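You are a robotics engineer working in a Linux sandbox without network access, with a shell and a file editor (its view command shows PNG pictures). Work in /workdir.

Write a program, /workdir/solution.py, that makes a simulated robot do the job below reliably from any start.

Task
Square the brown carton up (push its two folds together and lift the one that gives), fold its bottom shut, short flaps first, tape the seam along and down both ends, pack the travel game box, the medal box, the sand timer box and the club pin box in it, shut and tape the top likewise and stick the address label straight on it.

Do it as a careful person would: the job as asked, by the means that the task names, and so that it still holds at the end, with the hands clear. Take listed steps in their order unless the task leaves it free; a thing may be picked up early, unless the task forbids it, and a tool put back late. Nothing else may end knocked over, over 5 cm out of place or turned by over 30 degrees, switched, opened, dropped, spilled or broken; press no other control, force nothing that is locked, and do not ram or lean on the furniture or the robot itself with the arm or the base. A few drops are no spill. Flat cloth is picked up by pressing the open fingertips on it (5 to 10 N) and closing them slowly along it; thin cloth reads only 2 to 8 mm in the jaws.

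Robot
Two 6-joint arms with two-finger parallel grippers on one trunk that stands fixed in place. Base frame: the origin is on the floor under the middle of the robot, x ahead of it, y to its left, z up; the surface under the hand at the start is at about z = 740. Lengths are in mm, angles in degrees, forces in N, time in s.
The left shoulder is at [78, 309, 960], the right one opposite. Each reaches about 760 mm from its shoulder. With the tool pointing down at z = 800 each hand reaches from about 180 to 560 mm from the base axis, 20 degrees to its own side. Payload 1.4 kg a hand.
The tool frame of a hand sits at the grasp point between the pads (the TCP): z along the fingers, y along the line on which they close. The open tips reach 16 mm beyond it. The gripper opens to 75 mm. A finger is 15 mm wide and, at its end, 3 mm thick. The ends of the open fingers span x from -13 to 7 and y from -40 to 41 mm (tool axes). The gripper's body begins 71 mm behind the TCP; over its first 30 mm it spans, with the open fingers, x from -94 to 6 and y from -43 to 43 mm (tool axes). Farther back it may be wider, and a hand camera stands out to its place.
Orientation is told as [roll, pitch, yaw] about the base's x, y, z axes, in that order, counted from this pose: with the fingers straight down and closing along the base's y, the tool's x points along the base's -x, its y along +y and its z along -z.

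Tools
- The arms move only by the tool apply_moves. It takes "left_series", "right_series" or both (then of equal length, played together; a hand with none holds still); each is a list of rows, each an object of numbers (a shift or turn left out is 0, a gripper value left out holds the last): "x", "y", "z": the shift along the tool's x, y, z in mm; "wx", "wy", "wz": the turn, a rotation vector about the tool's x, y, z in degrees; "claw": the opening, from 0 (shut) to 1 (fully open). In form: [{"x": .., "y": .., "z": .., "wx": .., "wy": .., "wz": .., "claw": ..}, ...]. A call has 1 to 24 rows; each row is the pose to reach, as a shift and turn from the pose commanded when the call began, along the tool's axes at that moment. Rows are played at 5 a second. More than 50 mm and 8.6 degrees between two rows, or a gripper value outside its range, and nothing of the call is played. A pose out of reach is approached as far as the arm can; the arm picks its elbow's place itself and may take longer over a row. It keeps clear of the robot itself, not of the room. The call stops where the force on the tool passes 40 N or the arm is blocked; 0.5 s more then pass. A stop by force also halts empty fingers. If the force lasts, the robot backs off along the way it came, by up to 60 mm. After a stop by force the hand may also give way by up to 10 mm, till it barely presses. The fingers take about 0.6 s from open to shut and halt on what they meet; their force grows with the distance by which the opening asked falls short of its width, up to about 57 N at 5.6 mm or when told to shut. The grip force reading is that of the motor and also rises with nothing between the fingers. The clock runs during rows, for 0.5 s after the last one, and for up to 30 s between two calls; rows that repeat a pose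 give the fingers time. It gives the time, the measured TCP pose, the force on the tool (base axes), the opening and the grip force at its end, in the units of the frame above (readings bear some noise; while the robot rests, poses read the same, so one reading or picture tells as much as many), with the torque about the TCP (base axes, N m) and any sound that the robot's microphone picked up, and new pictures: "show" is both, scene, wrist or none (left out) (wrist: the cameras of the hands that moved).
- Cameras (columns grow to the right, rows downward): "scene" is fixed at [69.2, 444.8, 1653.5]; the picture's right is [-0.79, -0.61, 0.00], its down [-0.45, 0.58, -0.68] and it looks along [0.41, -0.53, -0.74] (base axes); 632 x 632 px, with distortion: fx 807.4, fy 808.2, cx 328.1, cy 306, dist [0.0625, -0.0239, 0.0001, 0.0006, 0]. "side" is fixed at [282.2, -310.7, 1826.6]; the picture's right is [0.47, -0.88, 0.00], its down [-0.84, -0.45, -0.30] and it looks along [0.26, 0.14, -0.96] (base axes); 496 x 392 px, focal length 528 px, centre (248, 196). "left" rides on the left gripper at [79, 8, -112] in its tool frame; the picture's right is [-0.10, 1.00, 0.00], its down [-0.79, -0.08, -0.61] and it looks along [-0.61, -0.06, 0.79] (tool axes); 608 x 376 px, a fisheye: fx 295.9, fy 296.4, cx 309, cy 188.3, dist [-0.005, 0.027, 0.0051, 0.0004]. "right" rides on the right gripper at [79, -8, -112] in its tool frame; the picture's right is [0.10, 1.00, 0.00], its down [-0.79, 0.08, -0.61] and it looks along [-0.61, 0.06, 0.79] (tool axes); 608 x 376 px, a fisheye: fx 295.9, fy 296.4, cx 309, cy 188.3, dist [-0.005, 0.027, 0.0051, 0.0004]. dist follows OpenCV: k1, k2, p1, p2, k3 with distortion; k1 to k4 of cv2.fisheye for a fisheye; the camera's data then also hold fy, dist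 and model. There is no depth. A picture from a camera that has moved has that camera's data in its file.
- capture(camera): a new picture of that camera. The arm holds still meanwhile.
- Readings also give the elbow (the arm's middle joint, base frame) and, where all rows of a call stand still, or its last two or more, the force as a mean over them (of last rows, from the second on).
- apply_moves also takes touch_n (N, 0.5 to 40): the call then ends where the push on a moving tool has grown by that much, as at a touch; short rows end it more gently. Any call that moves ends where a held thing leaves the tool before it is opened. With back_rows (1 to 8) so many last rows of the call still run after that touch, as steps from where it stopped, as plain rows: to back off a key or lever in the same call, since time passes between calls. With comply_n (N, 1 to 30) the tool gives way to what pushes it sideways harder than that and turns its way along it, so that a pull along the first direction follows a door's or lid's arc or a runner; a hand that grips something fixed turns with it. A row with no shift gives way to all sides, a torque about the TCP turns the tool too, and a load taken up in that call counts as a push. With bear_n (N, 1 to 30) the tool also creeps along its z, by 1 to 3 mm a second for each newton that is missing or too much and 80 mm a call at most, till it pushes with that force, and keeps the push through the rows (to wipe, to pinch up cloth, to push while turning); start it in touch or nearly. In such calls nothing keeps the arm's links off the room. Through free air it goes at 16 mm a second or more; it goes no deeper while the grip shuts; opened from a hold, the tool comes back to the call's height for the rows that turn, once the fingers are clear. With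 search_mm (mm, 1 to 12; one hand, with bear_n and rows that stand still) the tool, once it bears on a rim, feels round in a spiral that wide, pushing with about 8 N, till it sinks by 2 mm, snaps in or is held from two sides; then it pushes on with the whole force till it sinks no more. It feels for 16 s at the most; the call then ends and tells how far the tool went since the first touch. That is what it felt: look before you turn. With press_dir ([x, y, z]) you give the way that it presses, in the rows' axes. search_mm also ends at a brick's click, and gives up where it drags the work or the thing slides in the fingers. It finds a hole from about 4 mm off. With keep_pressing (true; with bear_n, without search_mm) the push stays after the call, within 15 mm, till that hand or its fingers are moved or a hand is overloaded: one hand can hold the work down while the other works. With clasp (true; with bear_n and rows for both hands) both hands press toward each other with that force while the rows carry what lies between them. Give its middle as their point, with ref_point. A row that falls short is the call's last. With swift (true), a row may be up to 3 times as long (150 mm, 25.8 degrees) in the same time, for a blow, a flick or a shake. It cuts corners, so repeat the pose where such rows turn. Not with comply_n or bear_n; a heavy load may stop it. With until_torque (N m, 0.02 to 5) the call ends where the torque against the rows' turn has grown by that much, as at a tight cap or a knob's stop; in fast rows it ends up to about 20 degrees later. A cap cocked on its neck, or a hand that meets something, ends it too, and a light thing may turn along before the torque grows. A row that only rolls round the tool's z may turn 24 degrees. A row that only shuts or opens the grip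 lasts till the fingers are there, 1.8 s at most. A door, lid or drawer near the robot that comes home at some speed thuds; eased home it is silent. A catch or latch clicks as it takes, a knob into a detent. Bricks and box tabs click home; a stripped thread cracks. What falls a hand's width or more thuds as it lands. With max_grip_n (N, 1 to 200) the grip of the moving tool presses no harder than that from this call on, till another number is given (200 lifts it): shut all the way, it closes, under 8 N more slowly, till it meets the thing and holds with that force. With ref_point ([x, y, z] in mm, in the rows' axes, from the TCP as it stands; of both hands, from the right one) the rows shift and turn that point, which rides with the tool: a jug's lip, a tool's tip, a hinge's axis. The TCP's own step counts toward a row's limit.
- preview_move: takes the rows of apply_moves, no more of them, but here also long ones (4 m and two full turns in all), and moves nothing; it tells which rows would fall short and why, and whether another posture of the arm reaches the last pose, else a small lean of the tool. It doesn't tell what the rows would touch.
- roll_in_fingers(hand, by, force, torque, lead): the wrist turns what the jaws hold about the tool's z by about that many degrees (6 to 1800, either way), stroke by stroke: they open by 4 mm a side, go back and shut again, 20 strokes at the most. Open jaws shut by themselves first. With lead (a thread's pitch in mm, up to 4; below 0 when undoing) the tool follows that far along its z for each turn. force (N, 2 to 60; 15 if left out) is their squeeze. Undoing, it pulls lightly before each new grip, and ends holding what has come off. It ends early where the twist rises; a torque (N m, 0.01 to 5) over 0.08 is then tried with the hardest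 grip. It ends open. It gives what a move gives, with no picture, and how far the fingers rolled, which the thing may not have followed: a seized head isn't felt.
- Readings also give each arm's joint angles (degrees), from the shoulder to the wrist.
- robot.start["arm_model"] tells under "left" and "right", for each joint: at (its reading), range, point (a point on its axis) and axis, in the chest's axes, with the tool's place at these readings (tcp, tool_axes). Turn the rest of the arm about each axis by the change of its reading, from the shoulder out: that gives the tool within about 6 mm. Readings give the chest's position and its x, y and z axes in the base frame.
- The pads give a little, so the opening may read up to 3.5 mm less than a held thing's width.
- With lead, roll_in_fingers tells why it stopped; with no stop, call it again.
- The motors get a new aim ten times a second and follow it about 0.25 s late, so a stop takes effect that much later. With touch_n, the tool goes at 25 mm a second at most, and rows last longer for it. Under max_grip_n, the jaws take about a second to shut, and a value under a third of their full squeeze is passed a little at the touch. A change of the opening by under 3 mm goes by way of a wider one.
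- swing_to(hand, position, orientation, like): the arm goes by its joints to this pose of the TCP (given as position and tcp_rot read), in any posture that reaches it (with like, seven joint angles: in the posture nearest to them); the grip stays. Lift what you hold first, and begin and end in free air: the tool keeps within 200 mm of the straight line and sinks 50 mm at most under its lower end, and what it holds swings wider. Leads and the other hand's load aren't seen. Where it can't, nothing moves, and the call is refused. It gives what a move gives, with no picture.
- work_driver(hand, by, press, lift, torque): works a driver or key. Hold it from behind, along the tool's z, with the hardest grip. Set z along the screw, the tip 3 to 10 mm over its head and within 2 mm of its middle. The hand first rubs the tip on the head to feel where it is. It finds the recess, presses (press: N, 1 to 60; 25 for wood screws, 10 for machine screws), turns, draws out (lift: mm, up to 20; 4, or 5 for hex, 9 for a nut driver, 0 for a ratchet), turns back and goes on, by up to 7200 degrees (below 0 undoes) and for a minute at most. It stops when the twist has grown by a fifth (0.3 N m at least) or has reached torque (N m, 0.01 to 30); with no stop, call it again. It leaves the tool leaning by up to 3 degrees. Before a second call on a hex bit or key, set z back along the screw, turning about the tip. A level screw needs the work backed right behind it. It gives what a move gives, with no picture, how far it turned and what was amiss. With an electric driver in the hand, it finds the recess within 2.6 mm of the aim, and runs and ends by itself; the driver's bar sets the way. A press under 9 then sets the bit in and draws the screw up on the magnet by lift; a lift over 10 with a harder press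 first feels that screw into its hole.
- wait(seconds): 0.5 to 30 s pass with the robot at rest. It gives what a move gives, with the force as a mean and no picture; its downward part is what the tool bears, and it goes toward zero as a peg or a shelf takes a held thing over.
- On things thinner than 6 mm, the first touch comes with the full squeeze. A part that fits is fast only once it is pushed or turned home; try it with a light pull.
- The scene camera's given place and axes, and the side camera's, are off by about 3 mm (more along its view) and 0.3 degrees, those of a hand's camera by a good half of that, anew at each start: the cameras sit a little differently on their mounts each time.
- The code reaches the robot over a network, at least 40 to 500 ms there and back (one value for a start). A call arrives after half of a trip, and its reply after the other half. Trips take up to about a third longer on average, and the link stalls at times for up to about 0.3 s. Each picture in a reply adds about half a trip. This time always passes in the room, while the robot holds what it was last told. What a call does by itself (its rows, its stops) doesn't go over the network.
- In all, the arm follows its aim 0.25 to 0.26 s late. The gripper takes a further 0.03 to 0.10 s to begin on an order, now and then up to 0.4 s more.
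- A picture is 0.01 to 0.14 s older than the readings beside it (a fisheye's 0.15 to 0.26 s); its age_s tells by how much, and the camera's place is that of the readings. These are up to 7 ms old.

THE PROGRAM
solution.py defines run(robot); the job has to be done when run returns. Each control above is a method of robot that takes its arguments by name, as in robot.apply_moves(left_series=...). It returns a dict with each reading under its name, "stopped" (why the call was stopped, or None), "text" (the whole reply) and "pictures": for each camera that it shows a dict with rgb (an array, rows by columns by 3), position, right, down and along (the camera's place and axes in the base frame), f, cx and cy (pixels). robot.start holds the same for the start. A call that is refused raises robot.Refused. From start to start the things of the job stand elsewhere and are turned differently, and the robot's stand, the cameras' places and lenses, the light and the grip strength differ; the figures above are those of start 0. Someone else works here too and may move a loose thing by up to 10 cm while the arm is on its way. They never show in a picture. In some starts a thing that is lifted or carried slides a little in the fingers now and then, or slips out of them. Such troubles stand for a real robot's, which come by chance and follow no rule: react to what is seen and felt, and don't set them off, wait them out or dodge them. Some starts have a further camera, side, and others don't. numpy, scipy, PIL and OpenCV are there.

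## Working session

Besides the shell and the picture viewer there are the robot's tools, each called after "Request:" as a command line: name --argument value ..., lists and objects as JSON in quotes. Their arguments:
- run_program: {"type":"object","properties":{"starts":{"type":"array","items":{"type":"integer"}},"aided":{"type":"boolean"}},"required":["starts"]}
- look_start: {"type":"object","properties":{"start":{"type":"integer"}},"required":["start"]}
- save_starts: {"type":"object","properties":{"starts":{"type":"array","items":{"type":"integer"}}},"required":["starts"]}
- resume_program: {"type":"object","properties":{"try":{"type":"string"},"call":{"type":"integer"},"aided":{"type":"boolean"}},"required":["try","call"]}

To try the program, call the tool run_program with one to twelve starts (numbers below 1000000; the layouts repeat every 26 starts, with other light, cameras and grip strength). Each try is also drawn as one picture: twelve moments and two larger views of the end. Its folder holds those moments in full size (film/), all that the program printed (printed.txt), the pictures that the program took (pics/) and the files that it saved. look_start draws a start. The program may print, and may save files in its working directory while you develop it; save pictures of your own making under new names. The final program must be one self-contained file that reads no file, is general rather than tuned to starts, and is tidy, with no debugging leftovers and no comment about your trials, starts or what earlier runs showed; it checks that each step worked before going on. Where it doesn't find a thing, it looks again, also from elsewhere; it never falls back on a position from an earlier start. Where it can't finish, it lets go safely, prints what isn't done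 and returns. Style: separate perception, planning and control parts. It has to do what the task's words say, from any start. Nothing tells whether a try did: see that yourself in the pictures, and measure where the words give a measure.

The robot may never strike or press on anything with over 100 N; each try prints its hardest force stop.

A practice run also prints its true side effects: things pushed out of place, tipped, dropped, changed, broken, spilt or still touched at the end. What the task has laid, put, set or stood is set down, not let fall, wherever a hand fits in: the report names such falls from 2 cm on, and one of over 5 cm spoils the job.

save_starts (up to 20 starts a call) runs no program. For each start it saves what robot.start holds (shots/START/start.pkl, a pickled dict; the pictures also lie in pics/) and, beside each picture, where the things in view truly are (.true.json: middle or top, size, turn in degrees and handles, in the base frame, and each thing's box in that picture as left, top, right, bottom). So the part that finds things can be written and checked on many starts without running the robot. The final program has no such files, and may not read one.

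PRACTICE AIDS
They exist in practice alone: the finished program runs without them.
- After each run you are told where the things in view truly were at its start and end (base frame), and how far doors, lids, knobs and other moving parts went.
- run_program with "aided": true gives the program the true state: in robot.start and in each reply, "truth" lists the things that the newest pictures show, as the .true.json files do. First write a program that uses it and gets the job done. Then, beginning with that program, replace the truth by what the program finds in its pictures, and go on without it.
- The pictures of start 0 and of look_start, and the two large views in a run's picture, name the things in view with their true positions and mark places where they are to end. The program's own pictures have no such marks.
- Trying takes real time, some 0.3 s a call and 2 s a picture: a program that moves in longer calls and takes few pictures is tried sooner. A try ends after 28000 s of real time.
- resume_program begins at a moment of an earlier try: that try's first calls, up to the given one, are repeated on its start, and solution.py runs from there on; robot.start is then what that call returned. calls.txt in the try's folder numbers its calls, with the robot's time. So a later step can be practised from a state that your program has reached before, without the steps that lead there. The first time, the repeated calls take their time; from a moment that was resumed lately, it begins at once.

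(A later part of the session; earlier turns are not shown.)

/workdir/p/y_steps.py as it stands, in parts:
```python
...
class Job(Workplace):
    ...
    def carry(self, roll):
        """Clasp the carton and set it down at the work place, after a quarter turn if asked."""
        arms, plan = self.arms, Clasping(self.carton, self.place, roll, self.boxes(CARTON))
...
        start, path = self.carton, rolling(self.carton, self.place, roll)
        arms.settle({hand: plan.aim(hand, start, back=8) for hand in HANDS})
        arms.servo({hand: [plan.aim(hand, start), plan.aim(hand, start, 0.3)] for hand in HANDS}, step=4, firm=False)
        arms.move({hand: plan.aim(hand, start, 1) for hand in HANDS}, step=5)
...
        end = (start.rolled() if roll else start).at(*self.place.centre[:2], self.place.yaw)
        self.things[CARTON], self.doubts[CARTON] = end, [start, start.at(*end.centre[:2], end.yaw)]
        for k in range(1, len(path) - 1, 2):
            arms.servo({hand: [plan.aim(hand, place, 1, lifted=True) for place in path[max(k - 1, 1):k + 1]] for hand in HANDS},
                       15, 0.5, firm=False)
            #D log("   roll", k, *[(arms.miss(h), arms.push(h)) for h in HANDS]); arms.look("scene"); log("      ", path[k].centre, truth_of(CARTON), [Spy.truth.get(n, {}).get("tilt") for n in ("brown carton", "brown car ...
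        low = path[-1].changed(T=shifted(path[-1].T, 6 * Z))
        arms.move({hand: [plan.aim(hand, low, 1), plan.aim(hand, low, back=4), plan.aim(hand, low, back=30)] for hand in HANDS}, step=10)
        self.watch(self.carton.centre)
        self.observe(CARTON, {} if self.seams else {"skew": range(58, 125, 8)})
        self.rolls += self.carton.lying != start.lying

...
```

```bash
cd /workdir; sed -i 's/, \[Spy.truth.get(n, {}).get("tilt") for n in ("brown carton", "brown carton back wall")\])/)/' p/y_steps.py; cat > D.sh <<'E'
#!/bin/bash
# D.sh 'list': dry runs on two cores
cd /workdir; export OMP_NUM_THREADS=1
timeout 560 python3 dry.py "list(${1:-range(26)})[0::2]" > d0.txt 2>&1 &
timeout 560 python3 dry.py "list(${1:-range(26)})[1::2]" > d1.txt 2>&1; wait
sort -n d0.txt d1.txt | sed 's/  */ /g; s/<lambda>>//; s/cheapest>//g; s/Trouble//; s/(410,-170, -57)//' | cut -c1-${W:-260}
E
chmod +x D.sh; ./D.sh
```

```text
 0 (440,-170, -57) clL S(533,-298, -92)(513,-278, -90) taR taR FAIL [tape the bottom] ("a pose is out of the left arm's reach") tape>lay_tape>move>play>play>commands:79 | 215 calls 68 pics 516s cpu 7
 1  taR taR FAIL [turn it over] ('the left hand has no room or no reach') turn>carry>__init__>choose:65 | 220 calls 72 pics 529s cpu 7
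 2  trL meL taR taR FAIL [turn it over] ('the left hand has no room or no reach') turn>carry>__init__>choose:65 | 242 calls 80 pics 565s cpu 7
 3  trL meL S(454,-189, -91)(434,-209, -70) taR taR FAIL [turn it over] ('the right hand has no room or no reach') turn>carry>__init__>choose:65 | 237 calls 72 pics 559s cpu 7
 4  meL saL clL S(495,-218, -9)(395,-218, -80) taR taR FAIL [turn it over] ('the left hand has no room or no reach') turn>carry>__init__>choose:65 | 268 calls 90 pics 612s cpu 9
 5  meL taR taR FAIL [turn it over] ('the right hand has no room or no reach') turn>carry>__init__>choose:65 | 213 calls 62 pics 508s cpu 6
 6  trL meL taR taR FAIL [turn it over] ('the left hand has no room or no reach') turn>carry>__init__>choose:65 | 242 calls 80 pics 573s cpu 7
 7  trL FAIL [square the carton up] ('the right hand has no reach') square>lay_out>clear>parking>transfer>plan:49 | 13 calls 4 pics 21s cpu 1
 8  FAIL [square the carton up] ('the right hand has no reach') square>lay_out>clear>parking>transfer>plan:49 | 2 calls 0 pics 4s cpu 1
 9 (440,-170, -57) meL clL S(535,-260, -90)(495,-260, -90) taR taR FAIL [tape the bottom] ("a pose is out of the left arm's reach") tape>lay_tape>move>play>play>commands:79 | 229 calls 72 pics 549s cpu 8
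10  trL clL FAIL [tape the bottom] ('the right hand has no reach') tape>ready_gun>turning_gun>transfer>plan:49 | 166 calls 54 pics 398s cpu 4
11  trL S(485,-210, -90)(505,-210, -80) taR taR FAIL [turn it over] ('the left hand has no room or no reach') turn>carry>__init__>choose:65 | 238 calls 82 pics 567s cpu 6
12  trL clR taR FAIL [turn it over] ('the left hand has no room or no reach') turn>carry>__init__>choose:65 | 233 calls 76 pics 554s cpu 7
13  trL meL clR taR FAIL [turn it over] ('the left hand has no room or no reach') turn>carry>__init__>choose:65 | 245 calls 80 pics 580s cpu 7
14  meL clL S(435,-210, -90)(455,-210, -80) taR taR FAIL [turn it over] ('the left hand has no room or no reach') turn>carry>__init__>choose:65 | 248 calls 86 pics 580s cpu 7
15  trL saL taR taR FAIL [turn it over] ('the left hand has no room or no reach') turn>carry>__init__>choose:65 | 241 calls 80 pics 559s cpu 7
16  trL saL taR taR FAIL [turn it over] ('the left hand has no room or no reach') turn>carry>__init__>choose:65 | 241 calls 80 pics 568s cpu 7
17  trL meL clL S(496,-333, -77)(496,-293, -77) taR FAIL [turn it over] ('the left hand has no room or no reach') turn>carry>__init__>choose:65 | 250 calls 86 pics 586s cpu 7
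18  trL meR saL S(531,-318, -73)(451,-318, -73) taR taR FAIL [turn it over] ('the left hand has no room or no reach') turn>carry>__init__>choose:65 | 263 calls 90 pics 603s cpu 8
19  trL S(385,-260, -90)(405,-260, -80) taR taR FAIL [turn it over] ('the left hand has no room or no reach') turn>carry>__init__>choose:65 | 239 calls 82 pics 557s cpu 7
20  trL meL taR taR FAIL [turn it over] ('the left hand has no room or no reach') turn>carry>__init__>choose:65 | 241 calls 80 pics 564s cpu 7
21  meL clL S(422,-310, -83)(402,-330, -80) taR taR FAIL [turn it over] ('the left hand has no room or no reach') turn>carry>__init__>choose:65 | 248 calls 86 pics 577s cpu 8
22  trL clL S(421,-269, -49)(421,-249, -80) taR taR FAIL [turn it over] ('the left hand has no room or no reach') turn>carry>__init__>choose:65 | 251 calls 86 pics 586s cpu 9
23  FAIL [square the carton up] ('there is no room to square the carton') square>lay_out>squaring_place:236 | 2 calls 0 pics 4s cpu 2
24  FAIL [square the carton up] ('the right hand has no reach') square>lay_out>clear>parking>transfer>plan:49 | 2 calls 0 pics 4s cpu 1
25  trL saL S(515,-229, -70)(455,-149, -80) taR taR FAIL [turn it over] ('the left hand has no room or no reach') turn>carry>__init__>choose:65 | 252 calls 86 pics 589s cpu 8
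```

```bash
cd /workdir; ls; wc -l p/*.py; cat b.sh D.sh L.sh
```

```text
D.sh
L.sh
b.sh
ba.py
c.py
cache44.pkl
cal_corr.pkl
cal_study.pkl
d0.txt
d1.txt
dry.log
dry.py
ed.py
exp
fit0.py
fit1.py
kin0.py
l.sh
layouts.pkl
mk.sh
mont.py
o0.txt
o1.txt
p
pics
pu.py
runs
shots
solution.py
src
start0
sub.py
t1.py
t10.py
t11.py
t12.py
t13.py
t14.py
t15.py
t16.py
t2.py
t3.py
t4.py
t5.py
t6.py
t7.py
t8.py
t9.py
t_b.py
t_cal.py
t_cal2.py
t_cal3.py
t_cal4.py
t_cal5.py
t_h.py
t_lay.py
t_lay2.py
t_p1.py
t_p2.py
t_p3.py
t_pk.py
t_plan.py
t_s.py
t_s2.py
t_s3.py
t_st.py
t_w.py
util.py
v.py
view
   295 p/a_geometry.py
   204 p/b_things.py
   604 p/c_perception.py
    62 p/d_planning.py
   321 p/e_strokes.py
   238 p/f_placing.py
   193 p/m_control.py
   218 p/x_job.py
   355 p/y_steps.py
    78 p/z_dev.py
  2568 total
#!/bin/bash
# b.sh ; env STOP (last step), STEPS (count), V, R (retry), P (patch file)
cd /workdir
{ cat p/[a-y]_*.py | sed 's/^\( *\)#D /\1/'; echo "STOP, STEPS, VERBOSE, RETRY = ${STOP:-None}, ${STEPS:-None}, ${V:-1}, ${R:-1}"; cat p/z_dev.py; [ -n "$P" ] && cat $P; } > solution.py
python3 -c "import ast;ast.parse(open('/workdir/solution.py').read())" && echo built
#!/bin/bash
# D.sh 'list': dry runs on two cores
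cd /workdir; export OMP_NUM_THREADS=1
timeout 560 python3 dry.py "list(${1:-range(26)})[0::2]" > d0.txt 2>&1 &
timeout 560 python3 dry.py "list(${1:-range(26)})[1::2]" > d1.txt 2>&1; wait
sort -n d0.txt d1.txt | sed 's/  */ /g; s/<lambda>>//; s/cheapest>//g; s/Trouble//; s/(410,-170, -57)//' | cut -c1-${W:-260}
#!/bin/bash
# L.sh [run-number] [grep -v pattern]: logs of all tries of a run
n=${1:-$(ls /workdir/runs | tail -1 | cut -c1-3)}
for d in /workdir/runs/$(printf %03d $((10#$n)))_*; do echo "#### $(basename $d)"; grep -Ev "${2:-^$}" $d/log.txt | sed 's/array//g; s/  */ /g' | cut -c1-${W:-230} | tail -${N:-200}; done
```

```bash
cd /workdir; cat p/y_steps.py
```

```text
# =============================================================================
# THE JOB: its steps
# =============================================================================
class Job(Workplace):
    def __init__(self, robot):
        super().__init__(robot)
        self.place = self.gun_home = None
        self.rolls = self.seams = 0

    def flap(self, wall):
        return self.carton.angles[wall, UPPER]

    def lay_out(self):
        """Choose where to work, clear that part of the table, and bring the flat carton to where it can be squared."""
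        fixed = self.boxes(CARTON, *Item.SIZES)
        self.place = work_place(self.carton, self.things[LABEL], self.table, fixed)
        for _ in range(4):
            flat = squaring_place(self.carton, self.place, self.table, fixed)
            #D log("place", self.place.centre, round(self.place.yaw), "flat", flat.centre, round(flat.yaw))
            self.clear(squaring_zones(self.carton, flat, self.place) + [work_zone(self.place)])
            if distance(flat.T, self.carton.T) + abs(flat.yaw - self.carton.yaw) < 0.1:
                return
            self.slide(flat)
        raise Trouble("the flat carton does not get to its place")

    def slide(self, goal):
        arms, plan = self.arms, Slide(self.carton, goal, self.boxes(CARTON))
        self.approach(CARTON, {hand: plan.aim(hand, self.carton).off(40 * Z) for hand in HANDS}, dict.fromkeys(HANDS, 0))
        start = self.carton
        arms.move({hand: [plan.aim(hand, start).off(3 * Z), plan.aim(hand, start)] for hand in HANDS}, step=12, rest=1)
        self.things[CARTON], self.doubts[CARTON] = goal, [start]
        count = math.ceil((distance(start.T, goal.T) + 1.5 * abs(goal.yaw - start.yaw)) / 25)
        for k in range(count + 1):
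            here, there = between(start, goal, min(k, count - 1) / count), between(start, goal, min(k + 1, count) / count)
            arms.servo({hand: plan.aim(hand, there, here) for hand in HANDS}, firm=False)
        arms.move({hand: [plan.aim(hand, goal).off(up * Z) for up in (0, 40)] for hand in HANDS}, step=12)
        self.observe(CARTON)

    def square(self):
        """Push the folds together, lift the one that gives, and bend the walls past square so that they stay."""
        if self.carton.angles["skew"] < 10:
            self.lay_out()
        arms, plan = self.arms, Squaring(self.carton, self.boxes(CARTON))
        skew = self.carton.angles["skew"]
        outward = {hand: -SIDE[hand] * self.carton.T[:3, 0] for hand in HANDS}
        self.approach(CARTON, {hand: plan.aim(hand, self.carton, skew).off(14 * outward[hand] + 40 * Z) for hand in HANDS},
                      dict.fromkeys(HANDS, 0))
        carton = self.carton

        def aims(skew, share=1.0, back=0.0):
            planned = {hand: plan.aim(hand, carton, skew, share) for hand in HANDS}
            return {hand: aim._replace(T=shifted(aim.T, back * outward[hand])) for hand, aim in planned.items()}

        beside = aims(skew, 0, 12)
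        arms.settle({hand: aim.off(8 * Z) for hand, aim in beside.items()})
        if skew < 10:
            arms.move({hand: touch(apply(aim.T, TIP) * [1, 1, 0] + TABLE * Z, aim.T[:3, :3], -Z, 3) for hand, aim in beside.items()},
                      step=6, rest=2)
            #D log("   rise", [round(arms.point(hand)[2] - TABLE, 1) for hand in HANDS])
            arms.feel(HANDS, TABLE)
        arms.move({hand: aim.off(0 * Z) for hand, aim in aims(skew, 0, 10).items()}, step=6)
        arms.move(aims(skew, 0.25), step=4)
        self.doubts[CARTON] = [carton.skewed(60)]
        for angle in [angle for angle in (*plan.FORCES[0], plan.BACKED) if angle >= skew - 2]:
            for share in (1.0, 1.15, 1.3, 1.45):
                arms.move(aims(angle, share), step=8)
                #D log("   square", angle, share, *[(arms.miss(h), arms.push(h)) for h in HANDS])
                if arms.miss("right") @ outward["left"] < 10:
                    break
            else:
                raise Trouble("the carton does not open")
        arms.move({"left": [arms.aim["left"].off(0 * Z), arms.aim["left"].off(70 * outward["left"] + 60 * Z)]}, step=15)
        arms.move({"right": [aims(angle)["right"] for angle in range(plan.BACKED + 5, plan.OVER + 1, 5)]}, step=10)
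        #D log("   over", arms.miss("right"), arms.push("right")); arms.look("scene"); log("   ", truth_of(CARTON))
        arms.wait(55)
        arms.move({"right": [aims(angle, 0.5)["right"] for angle in range(plan.OVER, 90, -5)]}, step=10)
        arms.move({"right": [arms.aim["right"].off(shift) for shift in (12 * outward["right"] + 2 * Z, 30 * outward["right"] + 35 * Z)]}, step=6)
        self.things[CARTON], self.doubts[CARTON] = carton.skewed(88), [carton]
        self.watch(self.carton.centre)
        self.observe(CARTON, {"skew": ANY_SKEW})
        if self.carton.angles["skew"] < 80:
            raise Trouble("the carton does not stay square")

    def carry(self, roll):
        """Clasp the carton and set it down at the work place, after a quarter turn if asked."""
        arms, plan = self.arms, Clasping(self.carton, self.place, roll, self.boxes(CARTON))
        self.approach(CARTON, {hand: plan.aim(hand, self.carton, back=30) for hand in HANDS}, plan.OPENING)
        start, path = self.carton, rolling(self.carton, self.place, roll)
        arms.settle({hand: plan.aim(hand, start, back=8) for hand in HANDS})
        arms.servo({hand: [plan.aim(hand, start), plan.aim(hand, start, 0.3)] for hand in HANDS}, step=4, firm=False)
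        arms.move({hand: plan.aim(hand, start, 1) for hand in HANDS}, step=5)
        #D log("   clasp", [plan.R[h].T.ravel() for h in HANDS], *[(arms.miss(h), arms.push(h)) for h in HANDS]); arms.look("scene"); log("      ", start.centre, truth_of(CARTON))
        end = (start.rolled() if roll else start).at(*self.place.centre[:2], self.place.yaw)
        self.things[CARTON], self.doubts[CARTON] = end, [start, start.at(*end.centre[:2], end.yaw)]
        for k in range(1, len(path) - 1, 2):
            arms.servo({hand: [plan.aim(hand, place, 1, lifted=True) for place in path[max(k - 1, 1):k + 1]] for hand in HANDS},
                       15, 0.5, firm=False)
            #D log("   roll", k, *[(arms.miss(h), arms.push(h)) for h in HANDS]); arms.look("scene"); log("      ", path[k].centre, truth_of(CARTON))
        low = path[-1].changed(T=shifted(path[-1].T, 6 * Z))
        arms.move({hand: [plan.aim(hand, low, 1), plan.aim(hand, low, back=4), plan.aim(hand, low, back=30)] for hand in HANDS}, step=10)
        self.watch(self.carton.centre)
        self.observe(CARTON, {} if self.seams else {"skew": range(58, 125, 8)})
        self.rolls += self.carton.lying != start.lying

    def turn(self, rolls):
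        """Roll the carton on until it has made this many quarter turns, and have it at the work place."""
        for _ in range(3):
            if self.rolls < rolls:
                self.carry(90)
        if self.rolls < rolls:
            raise Trouble("the carton does not turn over")
        self.centre()

    def centre(self):
        if norm((self.carton.centre - self.place.centre)[:2]) + 2.5 * abs(wrap(self.carton.yaw - self.place.yaw)) > 45:
            self.clear([work_zone(self.place)])
            self.carry(0)

    def fold(self, walls):
        """Fold two opposite flaps so far that they stay well inward."""
        if min(map(self.flap, walls)) > 35:
            return
        self.centre()
        arms, plan = self.arms, Folding(self.carton, walls, self.boxes(CARTON))
        pushers = [hand for hand in (OTHER[plan.fork], plan.fork) if self.flap(plan.wall[hand]) <= 35]
        self.approach(CARTON, plan.aims(pushers[0], self.carton, 0, back=25), plan.opening, flaps(walls))
        for pusher in pushers:
            self.push_flap(plan, pusher)
        arms.move({hand: arms.aim[hand].off(-15 * self.carton.flap_point(wall, 0, 0)[2] + 25 * Z) for hand, wall in plan.wall.items()}, 15)
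        self.watch(lid_point(self.carton, 0, 0))
        self.observe(CARTON, flaps(walls))
        if min(map(self.flap, walls)) <= 35:
            raise Trouble("a flap does not stay folded")

    def push_flap(self, plan, pusher):
        arms, carton, wall = self.arms, self.carton, plan.wall[pusher]
        start = self.flap(wall)
        arms.bias.update(dict.fromkeys(HANDS, 0 * Z))
        arms.servo(plan.aims(pusher, carton, min(start, 0), back=18), step=15)
        arms.servo(plan.aims(pusher, carton, start, back=4))
        arms.servo(plan.aims(pusher, carton, start + 3, 0.5))
        angle = start + 8
        for _ in range(22):
            misses = arms.servo(plan.aims(pusher, carton, angle, min(1, 0.5 + (angle - start) / 30)))
            #D log("   fold", round(angle), *[(misses[h], arms.push(h)) for h in HANDS])
            if angle >= plan.last:
                break
            if misses[pusher] @ carton.flap_point(wall, angle, 0)[2] < 6:
                angle = min(plan.last, angle + (7 if angle < 20 else 11))
        arms.wait(10)
        #D arms.look("scene"); log("      ", truth_of(CARTON))
        back = [plan.aims(pusher, carton, a) for a in np.arange(angle, 19, -10)] + [plan.aims(pusher, carton, 0, back=18)]
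        arms.move({hand: [both[hand] for both in back] for hand in HANDS}, step=15, rest=1)
        self.things[CARTON] = carton.folded([wall], 0.58 * angle)

    def crease(self, wall):
        """Pinch a short flap to its wall, so that it stays level."""
        arms, plan = self.arms, Creasing(self.carton, wall, self.boxes(CARTON))
        hand = plan.hand
        self.approach(CARTON, {hand: plan.aim(self.carton, plan.ABOVE, plan.WIDE, 8)}, {hand: plan.WIDE})
        carton = self.carton
        arms.settle({hand: plan.aim(carton, plan.ABOVE - 10, plan.WIDE, 8)})
        for height, force in ((25, 3), (0, 5), (-20, 5), (-plan.DEPTH, 4)):
            arms.servo({hand: plan.aim(carton, height, plan.WIDE, 8 if height >= 0 else 4, force)}, 10, 0.5)
            #D log("   crease", height, arms.miss(hand), arms.push(hand))
        for opening, force in ((50, 3), (36, 2), (24, 1), (plan.NARROW, 0)):
            arms.move({hand: plan.aim(carton, -plan.DEPTH, opening, 3.5, force)}, rest=1, openings={hand: opening}, max_grip_n=25)
        #D log("   pinch", arms.miss(hand), arms.push(hand), arms.opening(hand)); arms.look("scene"); log("      ", truth_of(CARTON))
        arms.wait(12)
        arms.move({hand: plan.aim(carton, -plan.DEPTH, 40, 6)}, rest=1, openings={hand: 40}, max_grip_n=200)
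        arms.move({hand: plan.aim(carton, plan.ABOVE, 40, 8)}, step=15)
        self.things[CARTON] = carton.folded([wall], 92)

    def fold_short_flaps(self):
        self.fold(SHORT)
        for wall in SHORT:
            if self.flap(wall) < 84:
                self.crease(wall)
        self.watch(lid_point(self.carton, 0, 0))
        self.observe(CARTON, flaps(SHORT))
        if min(map(self.flap, SHORT)) < 80:
            raise Trouble("a short flap does not stay down")

    def ready_gun(self):
        """Have the gun lie so that the right hand can take it for taping."""
        gun = self.things[GUN]
        self.gun_home = self.gun_home or gun
        if min(joint_margin(joint_angles("right", shifted(gun.T @ TAPING_GRASP, up * Z))) for up in (0, 50)) < 6:
            self.shift(GUN, turning_gun(gun, self.table, self.boxes(GUN), [work_zone(self.place)]))

    def tape(self):
        """Hold the long flaps down, and run the gun up one end, along the seam and down the other end."""
        arms = self.arms
        self.centre()
        self.ready_gun()
        plan = Holding(self.carton, self.boxes(CARTON))
        self.watch(lid_point(self.carton, 0, 0), ["right"])
        self.approach(CARTON, {"left": plan.across(self.carton, 70)}, {"left": FULL_OPENING}, cameras=HANDS)
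        carton = self.carton
        arms.settle({"left": plan.across(carton, 62)})
        for up, force in ((45, 1), (30, 4), (15, 6), (0, 8), (0, 13)):
            arms.servo({"left": plan.across(carton, up, force)}, gain=0.5, firm=False)
        #D log("   hold", arms.miss("left"), arms.push("left"))
        self.doubts[CARTON], self.things[CARTON] = [carton], carton.folded(WALLS, 90)
        self.observe(CARTON, flaps(LONG, range(60, 101, 4)))
        if min(map(self.flap, LONG)) < 78:
            raise Trouble("the long flaps do not go down")
        carton = self.things[CARTON] = self.carton.folded(WALLS, 90)
        self.pick(GUN, "right", TAPING_GRASP, Gun.HANDLE_WIDTH)
        self.check_grasp("right")
        self.lay_tape(plan, carton)
        self.seams += 1
        self.put_back("right")

    def lay_tape(self, plan, carton):
        arms = self.arms

        def roller(*place):
            return roller_aim(carton, self.held["right"].grasp, *place)

        def stroke(*places, **options):
            arms.sounds = ""
            arms.servo({"right": [roller(*place) for place in places]}, 6, 0.6, firm=False, spin=4, **options)
            #D log("   tape", places[-1], arms.miss("right"), arms.push("right"), arms.miss("left"))
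            return arms.sounds

        beside = [(20, 12, 0), (100, 12, 0), (100, 12, 30), (100, 12, 52), (132, 12, 52), (126, -60, 52), (130, -60, 35)]
        gun_arm = whole_arm("right", joint_angles("right", np.array([roller(*place).T for place in beside])), arms.shape("right"))
        plan.plan_aside(carton, self.boxes(CARTON), np.vstack(gun_arm))
        arms.travel("right", roller(-170, -55, 0), self.boxes())
        self.check_grasp("right")
        arms.settle({"right": roller(-145, -55, 0)})
        stroke((-130, -55, 0), (-126, -55, 0, (5, 0)), rest=2)
        heard = stroke((-126, -30, 0, (5, 1))) + stroke((-126, -8, 0, (4, 1)), (-126, 5, 0, (0, 1)), (-124, 24, 0, (0, 1)), rest=1)
        if "rip" not in heard:
            raise Trouble("the tape does not take on the carton's end")
        stroke((-100, 24, 0, (1, 0)), (-95, 12.5, 0, (1, 0)), (-95, 12.5, 0, (1, -6)), rest=1)
        for along in (-60, -20, 20):
            stroke((along, 12.5, 0, (1, -6)))
        held = arms.aim["left"]
        arms.move({"left": [held.off(0 * Z), held.off(30 * Z - 30 * carton.T[:3, 0])]}, step=10)
        arms.travel("left", plan.aside(carton, 25), self.boxes(), 0)
        for along in (60, 100):
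            stroke((along, 12.5, 0, (1, -6)))
        arms.servo({"left": plan.aside(carton, 10)})
        arms.move({"left": [plan.aside(carton), plan.aside(carton, 0, 15)]}, step=8, rest=1)
        stroke((100, 12.5, 52, (0, -4)))
        stroke((102, 12.5, 52), (110, 16, 52), (132, 12, 52), (132, -15, 52), rest=1)
        stroke((126, -15, 52), (126, -15, 52, (-5.5, 0)))
        heard, lean = "".join(stroke((126, up, 52, (-5.5, -1))) for up in (-30, -45, -62)), 50
        while "snap" not in heard:
            lean -= 5
            if lean < 10:
                raise Trouble("the tape does not cut")
            heard += stroke((126 + max(0, 37 - lean) * 0.35, -62, lean, (-5.5, 0)))
        arms.move({"right": [roller(140, -62, lean), roller(170, -55, lean), roller(170, 50, lean)]}, step=12)
        held = arms.aim["left"]
        arms.move({"left": [held.off(0 * Z), held.off(25 * Z), held.off(35 * Z + 50 * carton.T[:3, 1])]}, step=15)

    def pack(self, name):
        """Put an item in its slot, by way of other places on the table if no hand can do it at once."""
        self.centre()
        for _ in range(4):
            transfer, final = packing(self.things[name], self.carton, self.packed, self.table, self.boxes(name, CARTON))
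            #D log("   packing", transfer.hand, final, round(transfer.cost), transfer.path[-1][:3, 3])
            if final:
                break
            self.shift(name, transfer)
        else:
            raise Trouble(f"no hand can take the {name} for packing")
        self.pick(name, transfer.hand, transfer.grasp, transfer.width)
        self.put(transfer.hand, transfer.path, spare=8, into=CARTON)
        self.observe(name, cameras=("scene", "side", transfer.hand))
        if np.any(np.abs(apply(inv(self.carton.T), self.things[name].centre)[:2]) > [LENGTH / 2, WIDTH / 2]):
            raise Trouble(f"the {name} is not in the carton")
        self.packed[name] = self.things.pop(name)

    def return_gun(self):
        gun, home = self.things[GUN], self.gun_home
        if distance(gun.T, home.T) > 25 or angle_between(gun.T, home.T) > 15:
            self.shift(GUN, homing(gun, home, self.boxes(GUN)))

    def label(self):
        """Take the label from the feeder, lay it on the lid and dab it down."""
        self.centre()
        arms, plan = self.arms, Labelling(self.things[LABEL], self.carton, self.boxes(LABEL, CARTON))
        self.watch(self.things[LABEL].centre, ["right"])
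        self.approach(LABEL, {"left": plan.take(self.things[LABEL].T, 45)}, {"left": plan.OPENING}, cameras=HANDS)
        T = self.things[LABEL].T
        arms.settle({"left": plan.take(T, 28)})
        arms.move({"left": plan.take(T)}, step=8, rest=2)
        arms.grip("left", 0)
        arms.move({"left": [plan.take(shifted(T, up * Z), back) for up, back in ((20, 4), (45, 24), (75, 35))]}, step=6)
        #D arms.look("left", "right"); log(truth_of(LABEL))
        arms.load["left"] = Load(placed(inv(plan.take(T).T) @ T, body(self.things[LABEL]) + [0, 0, -8, 0]))
        self.approach(CARTON, {"right": plan.press(self.carton, 30, 0, 55), "left": plan.lay(self.carton, 70)}, dict.fromkeys(HANDS, 0))
        carton, arms.load["left"] = self.carton, Load()
        arms.settle({"left": plan.lay(carton, 48, -6), "right": plan.press(carton, 30, 0, 55)})
        arms.move({"left": [plan.lay(carton, 33, -6), plan.lay(carton, 8)]}, step=6, rest=1)
        self.dab(plan, carton, 30, 0, lift=False)
        arms.grip("left", 9)
        arms.move({"left": plan.lay(carton, 10, 35)}, step=5)
        arms.move({"left": plan.lay(carton, 60, 80)}, step=15)
        arms.move({"right": [plan.press(carton, 30, 0), plan.press(carton, 30, 0, 12)]}, step=8)
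        for along, across in ((12, 0), (-12, 0), (-36, 0), (-36, 18), (-36, -18), (38, -18), (38, 18)):
            self.dab(plan, carton, along, across)
        self.watch(lid_point(carton, 0, 0), ["right"])
        #D arms.look("right", "scene"); log(truth_of(LABEL), plan.goal(carton)[:3, 3], carton.yaw)

    def dab(self, plan, carton, along, across, lift=True):
        way = [(12, 0), (0, 0), (0, 5), (0, 5), (0, 5), (0, 0), (12, 0)]
        self.arms.move({"right": [plan.press(carton, along, across, *stage) for stage in way[:None if lift else 5]]}, step=10)

    def finish(self):
        for hand in HANDS:
            self.withdraw(hand)

    def recover(self):
        """After a trouble: back off, put down what is held, and look at things anew."""
        self.back_off()
        lost = self.focus
        for hand in list(self.held):
            try:
                self.put_back(hand)
            except Trouble:
                if hand in self.held:
                    raise
                lost = self.focus
        if self.things:
            unsure = {} if self.seams else {"skew": ANY_SKEW}
            self.search(CARTON, {**unsure, **({} if self.carton.lying else flaps(WALLS))})
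            if lost != CARTON and lost in self.things:
                self.search(lost)

    def attempt(self, step):
        """Do a step, starting afresh from what is seen each time that it fails."""
        for _ in range(3):
            try:
                return step()
            except Trouble:
                #D log("TROUBLE", " > ".join(f"{f.name}:{f.lineno}" for f in traceback.extract_tb(sys.exc_info()[2])[1:]), sys.exc_info()[1]); assert RETRY
                self.recover()
        return step()

    def steps(self):
        def shut(end):
            return [(f"fold the short flaps of the {end}", self.fold_short_flaps),
                    (f"fold the long flaps of the {end}", lambda: self.fold(LONG)), (f"tape the {end}", self.tape)]

        return [("find the things", self.survey), ("square the carton up", self.square),
                ("stand it bottom up", lambda: self.turn(1)), *shut("bottom"), ("turn it over", lambda: self.turn(3)),
                *[(f"pack the {name}", lambda name=name: self.pack(name)) for name in Item.SIZES], *shut("top"),
                ("put the tape gun back", self.return_gun), ("stick the label on", self.label), ("take the hands clear", self.finish)]
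```

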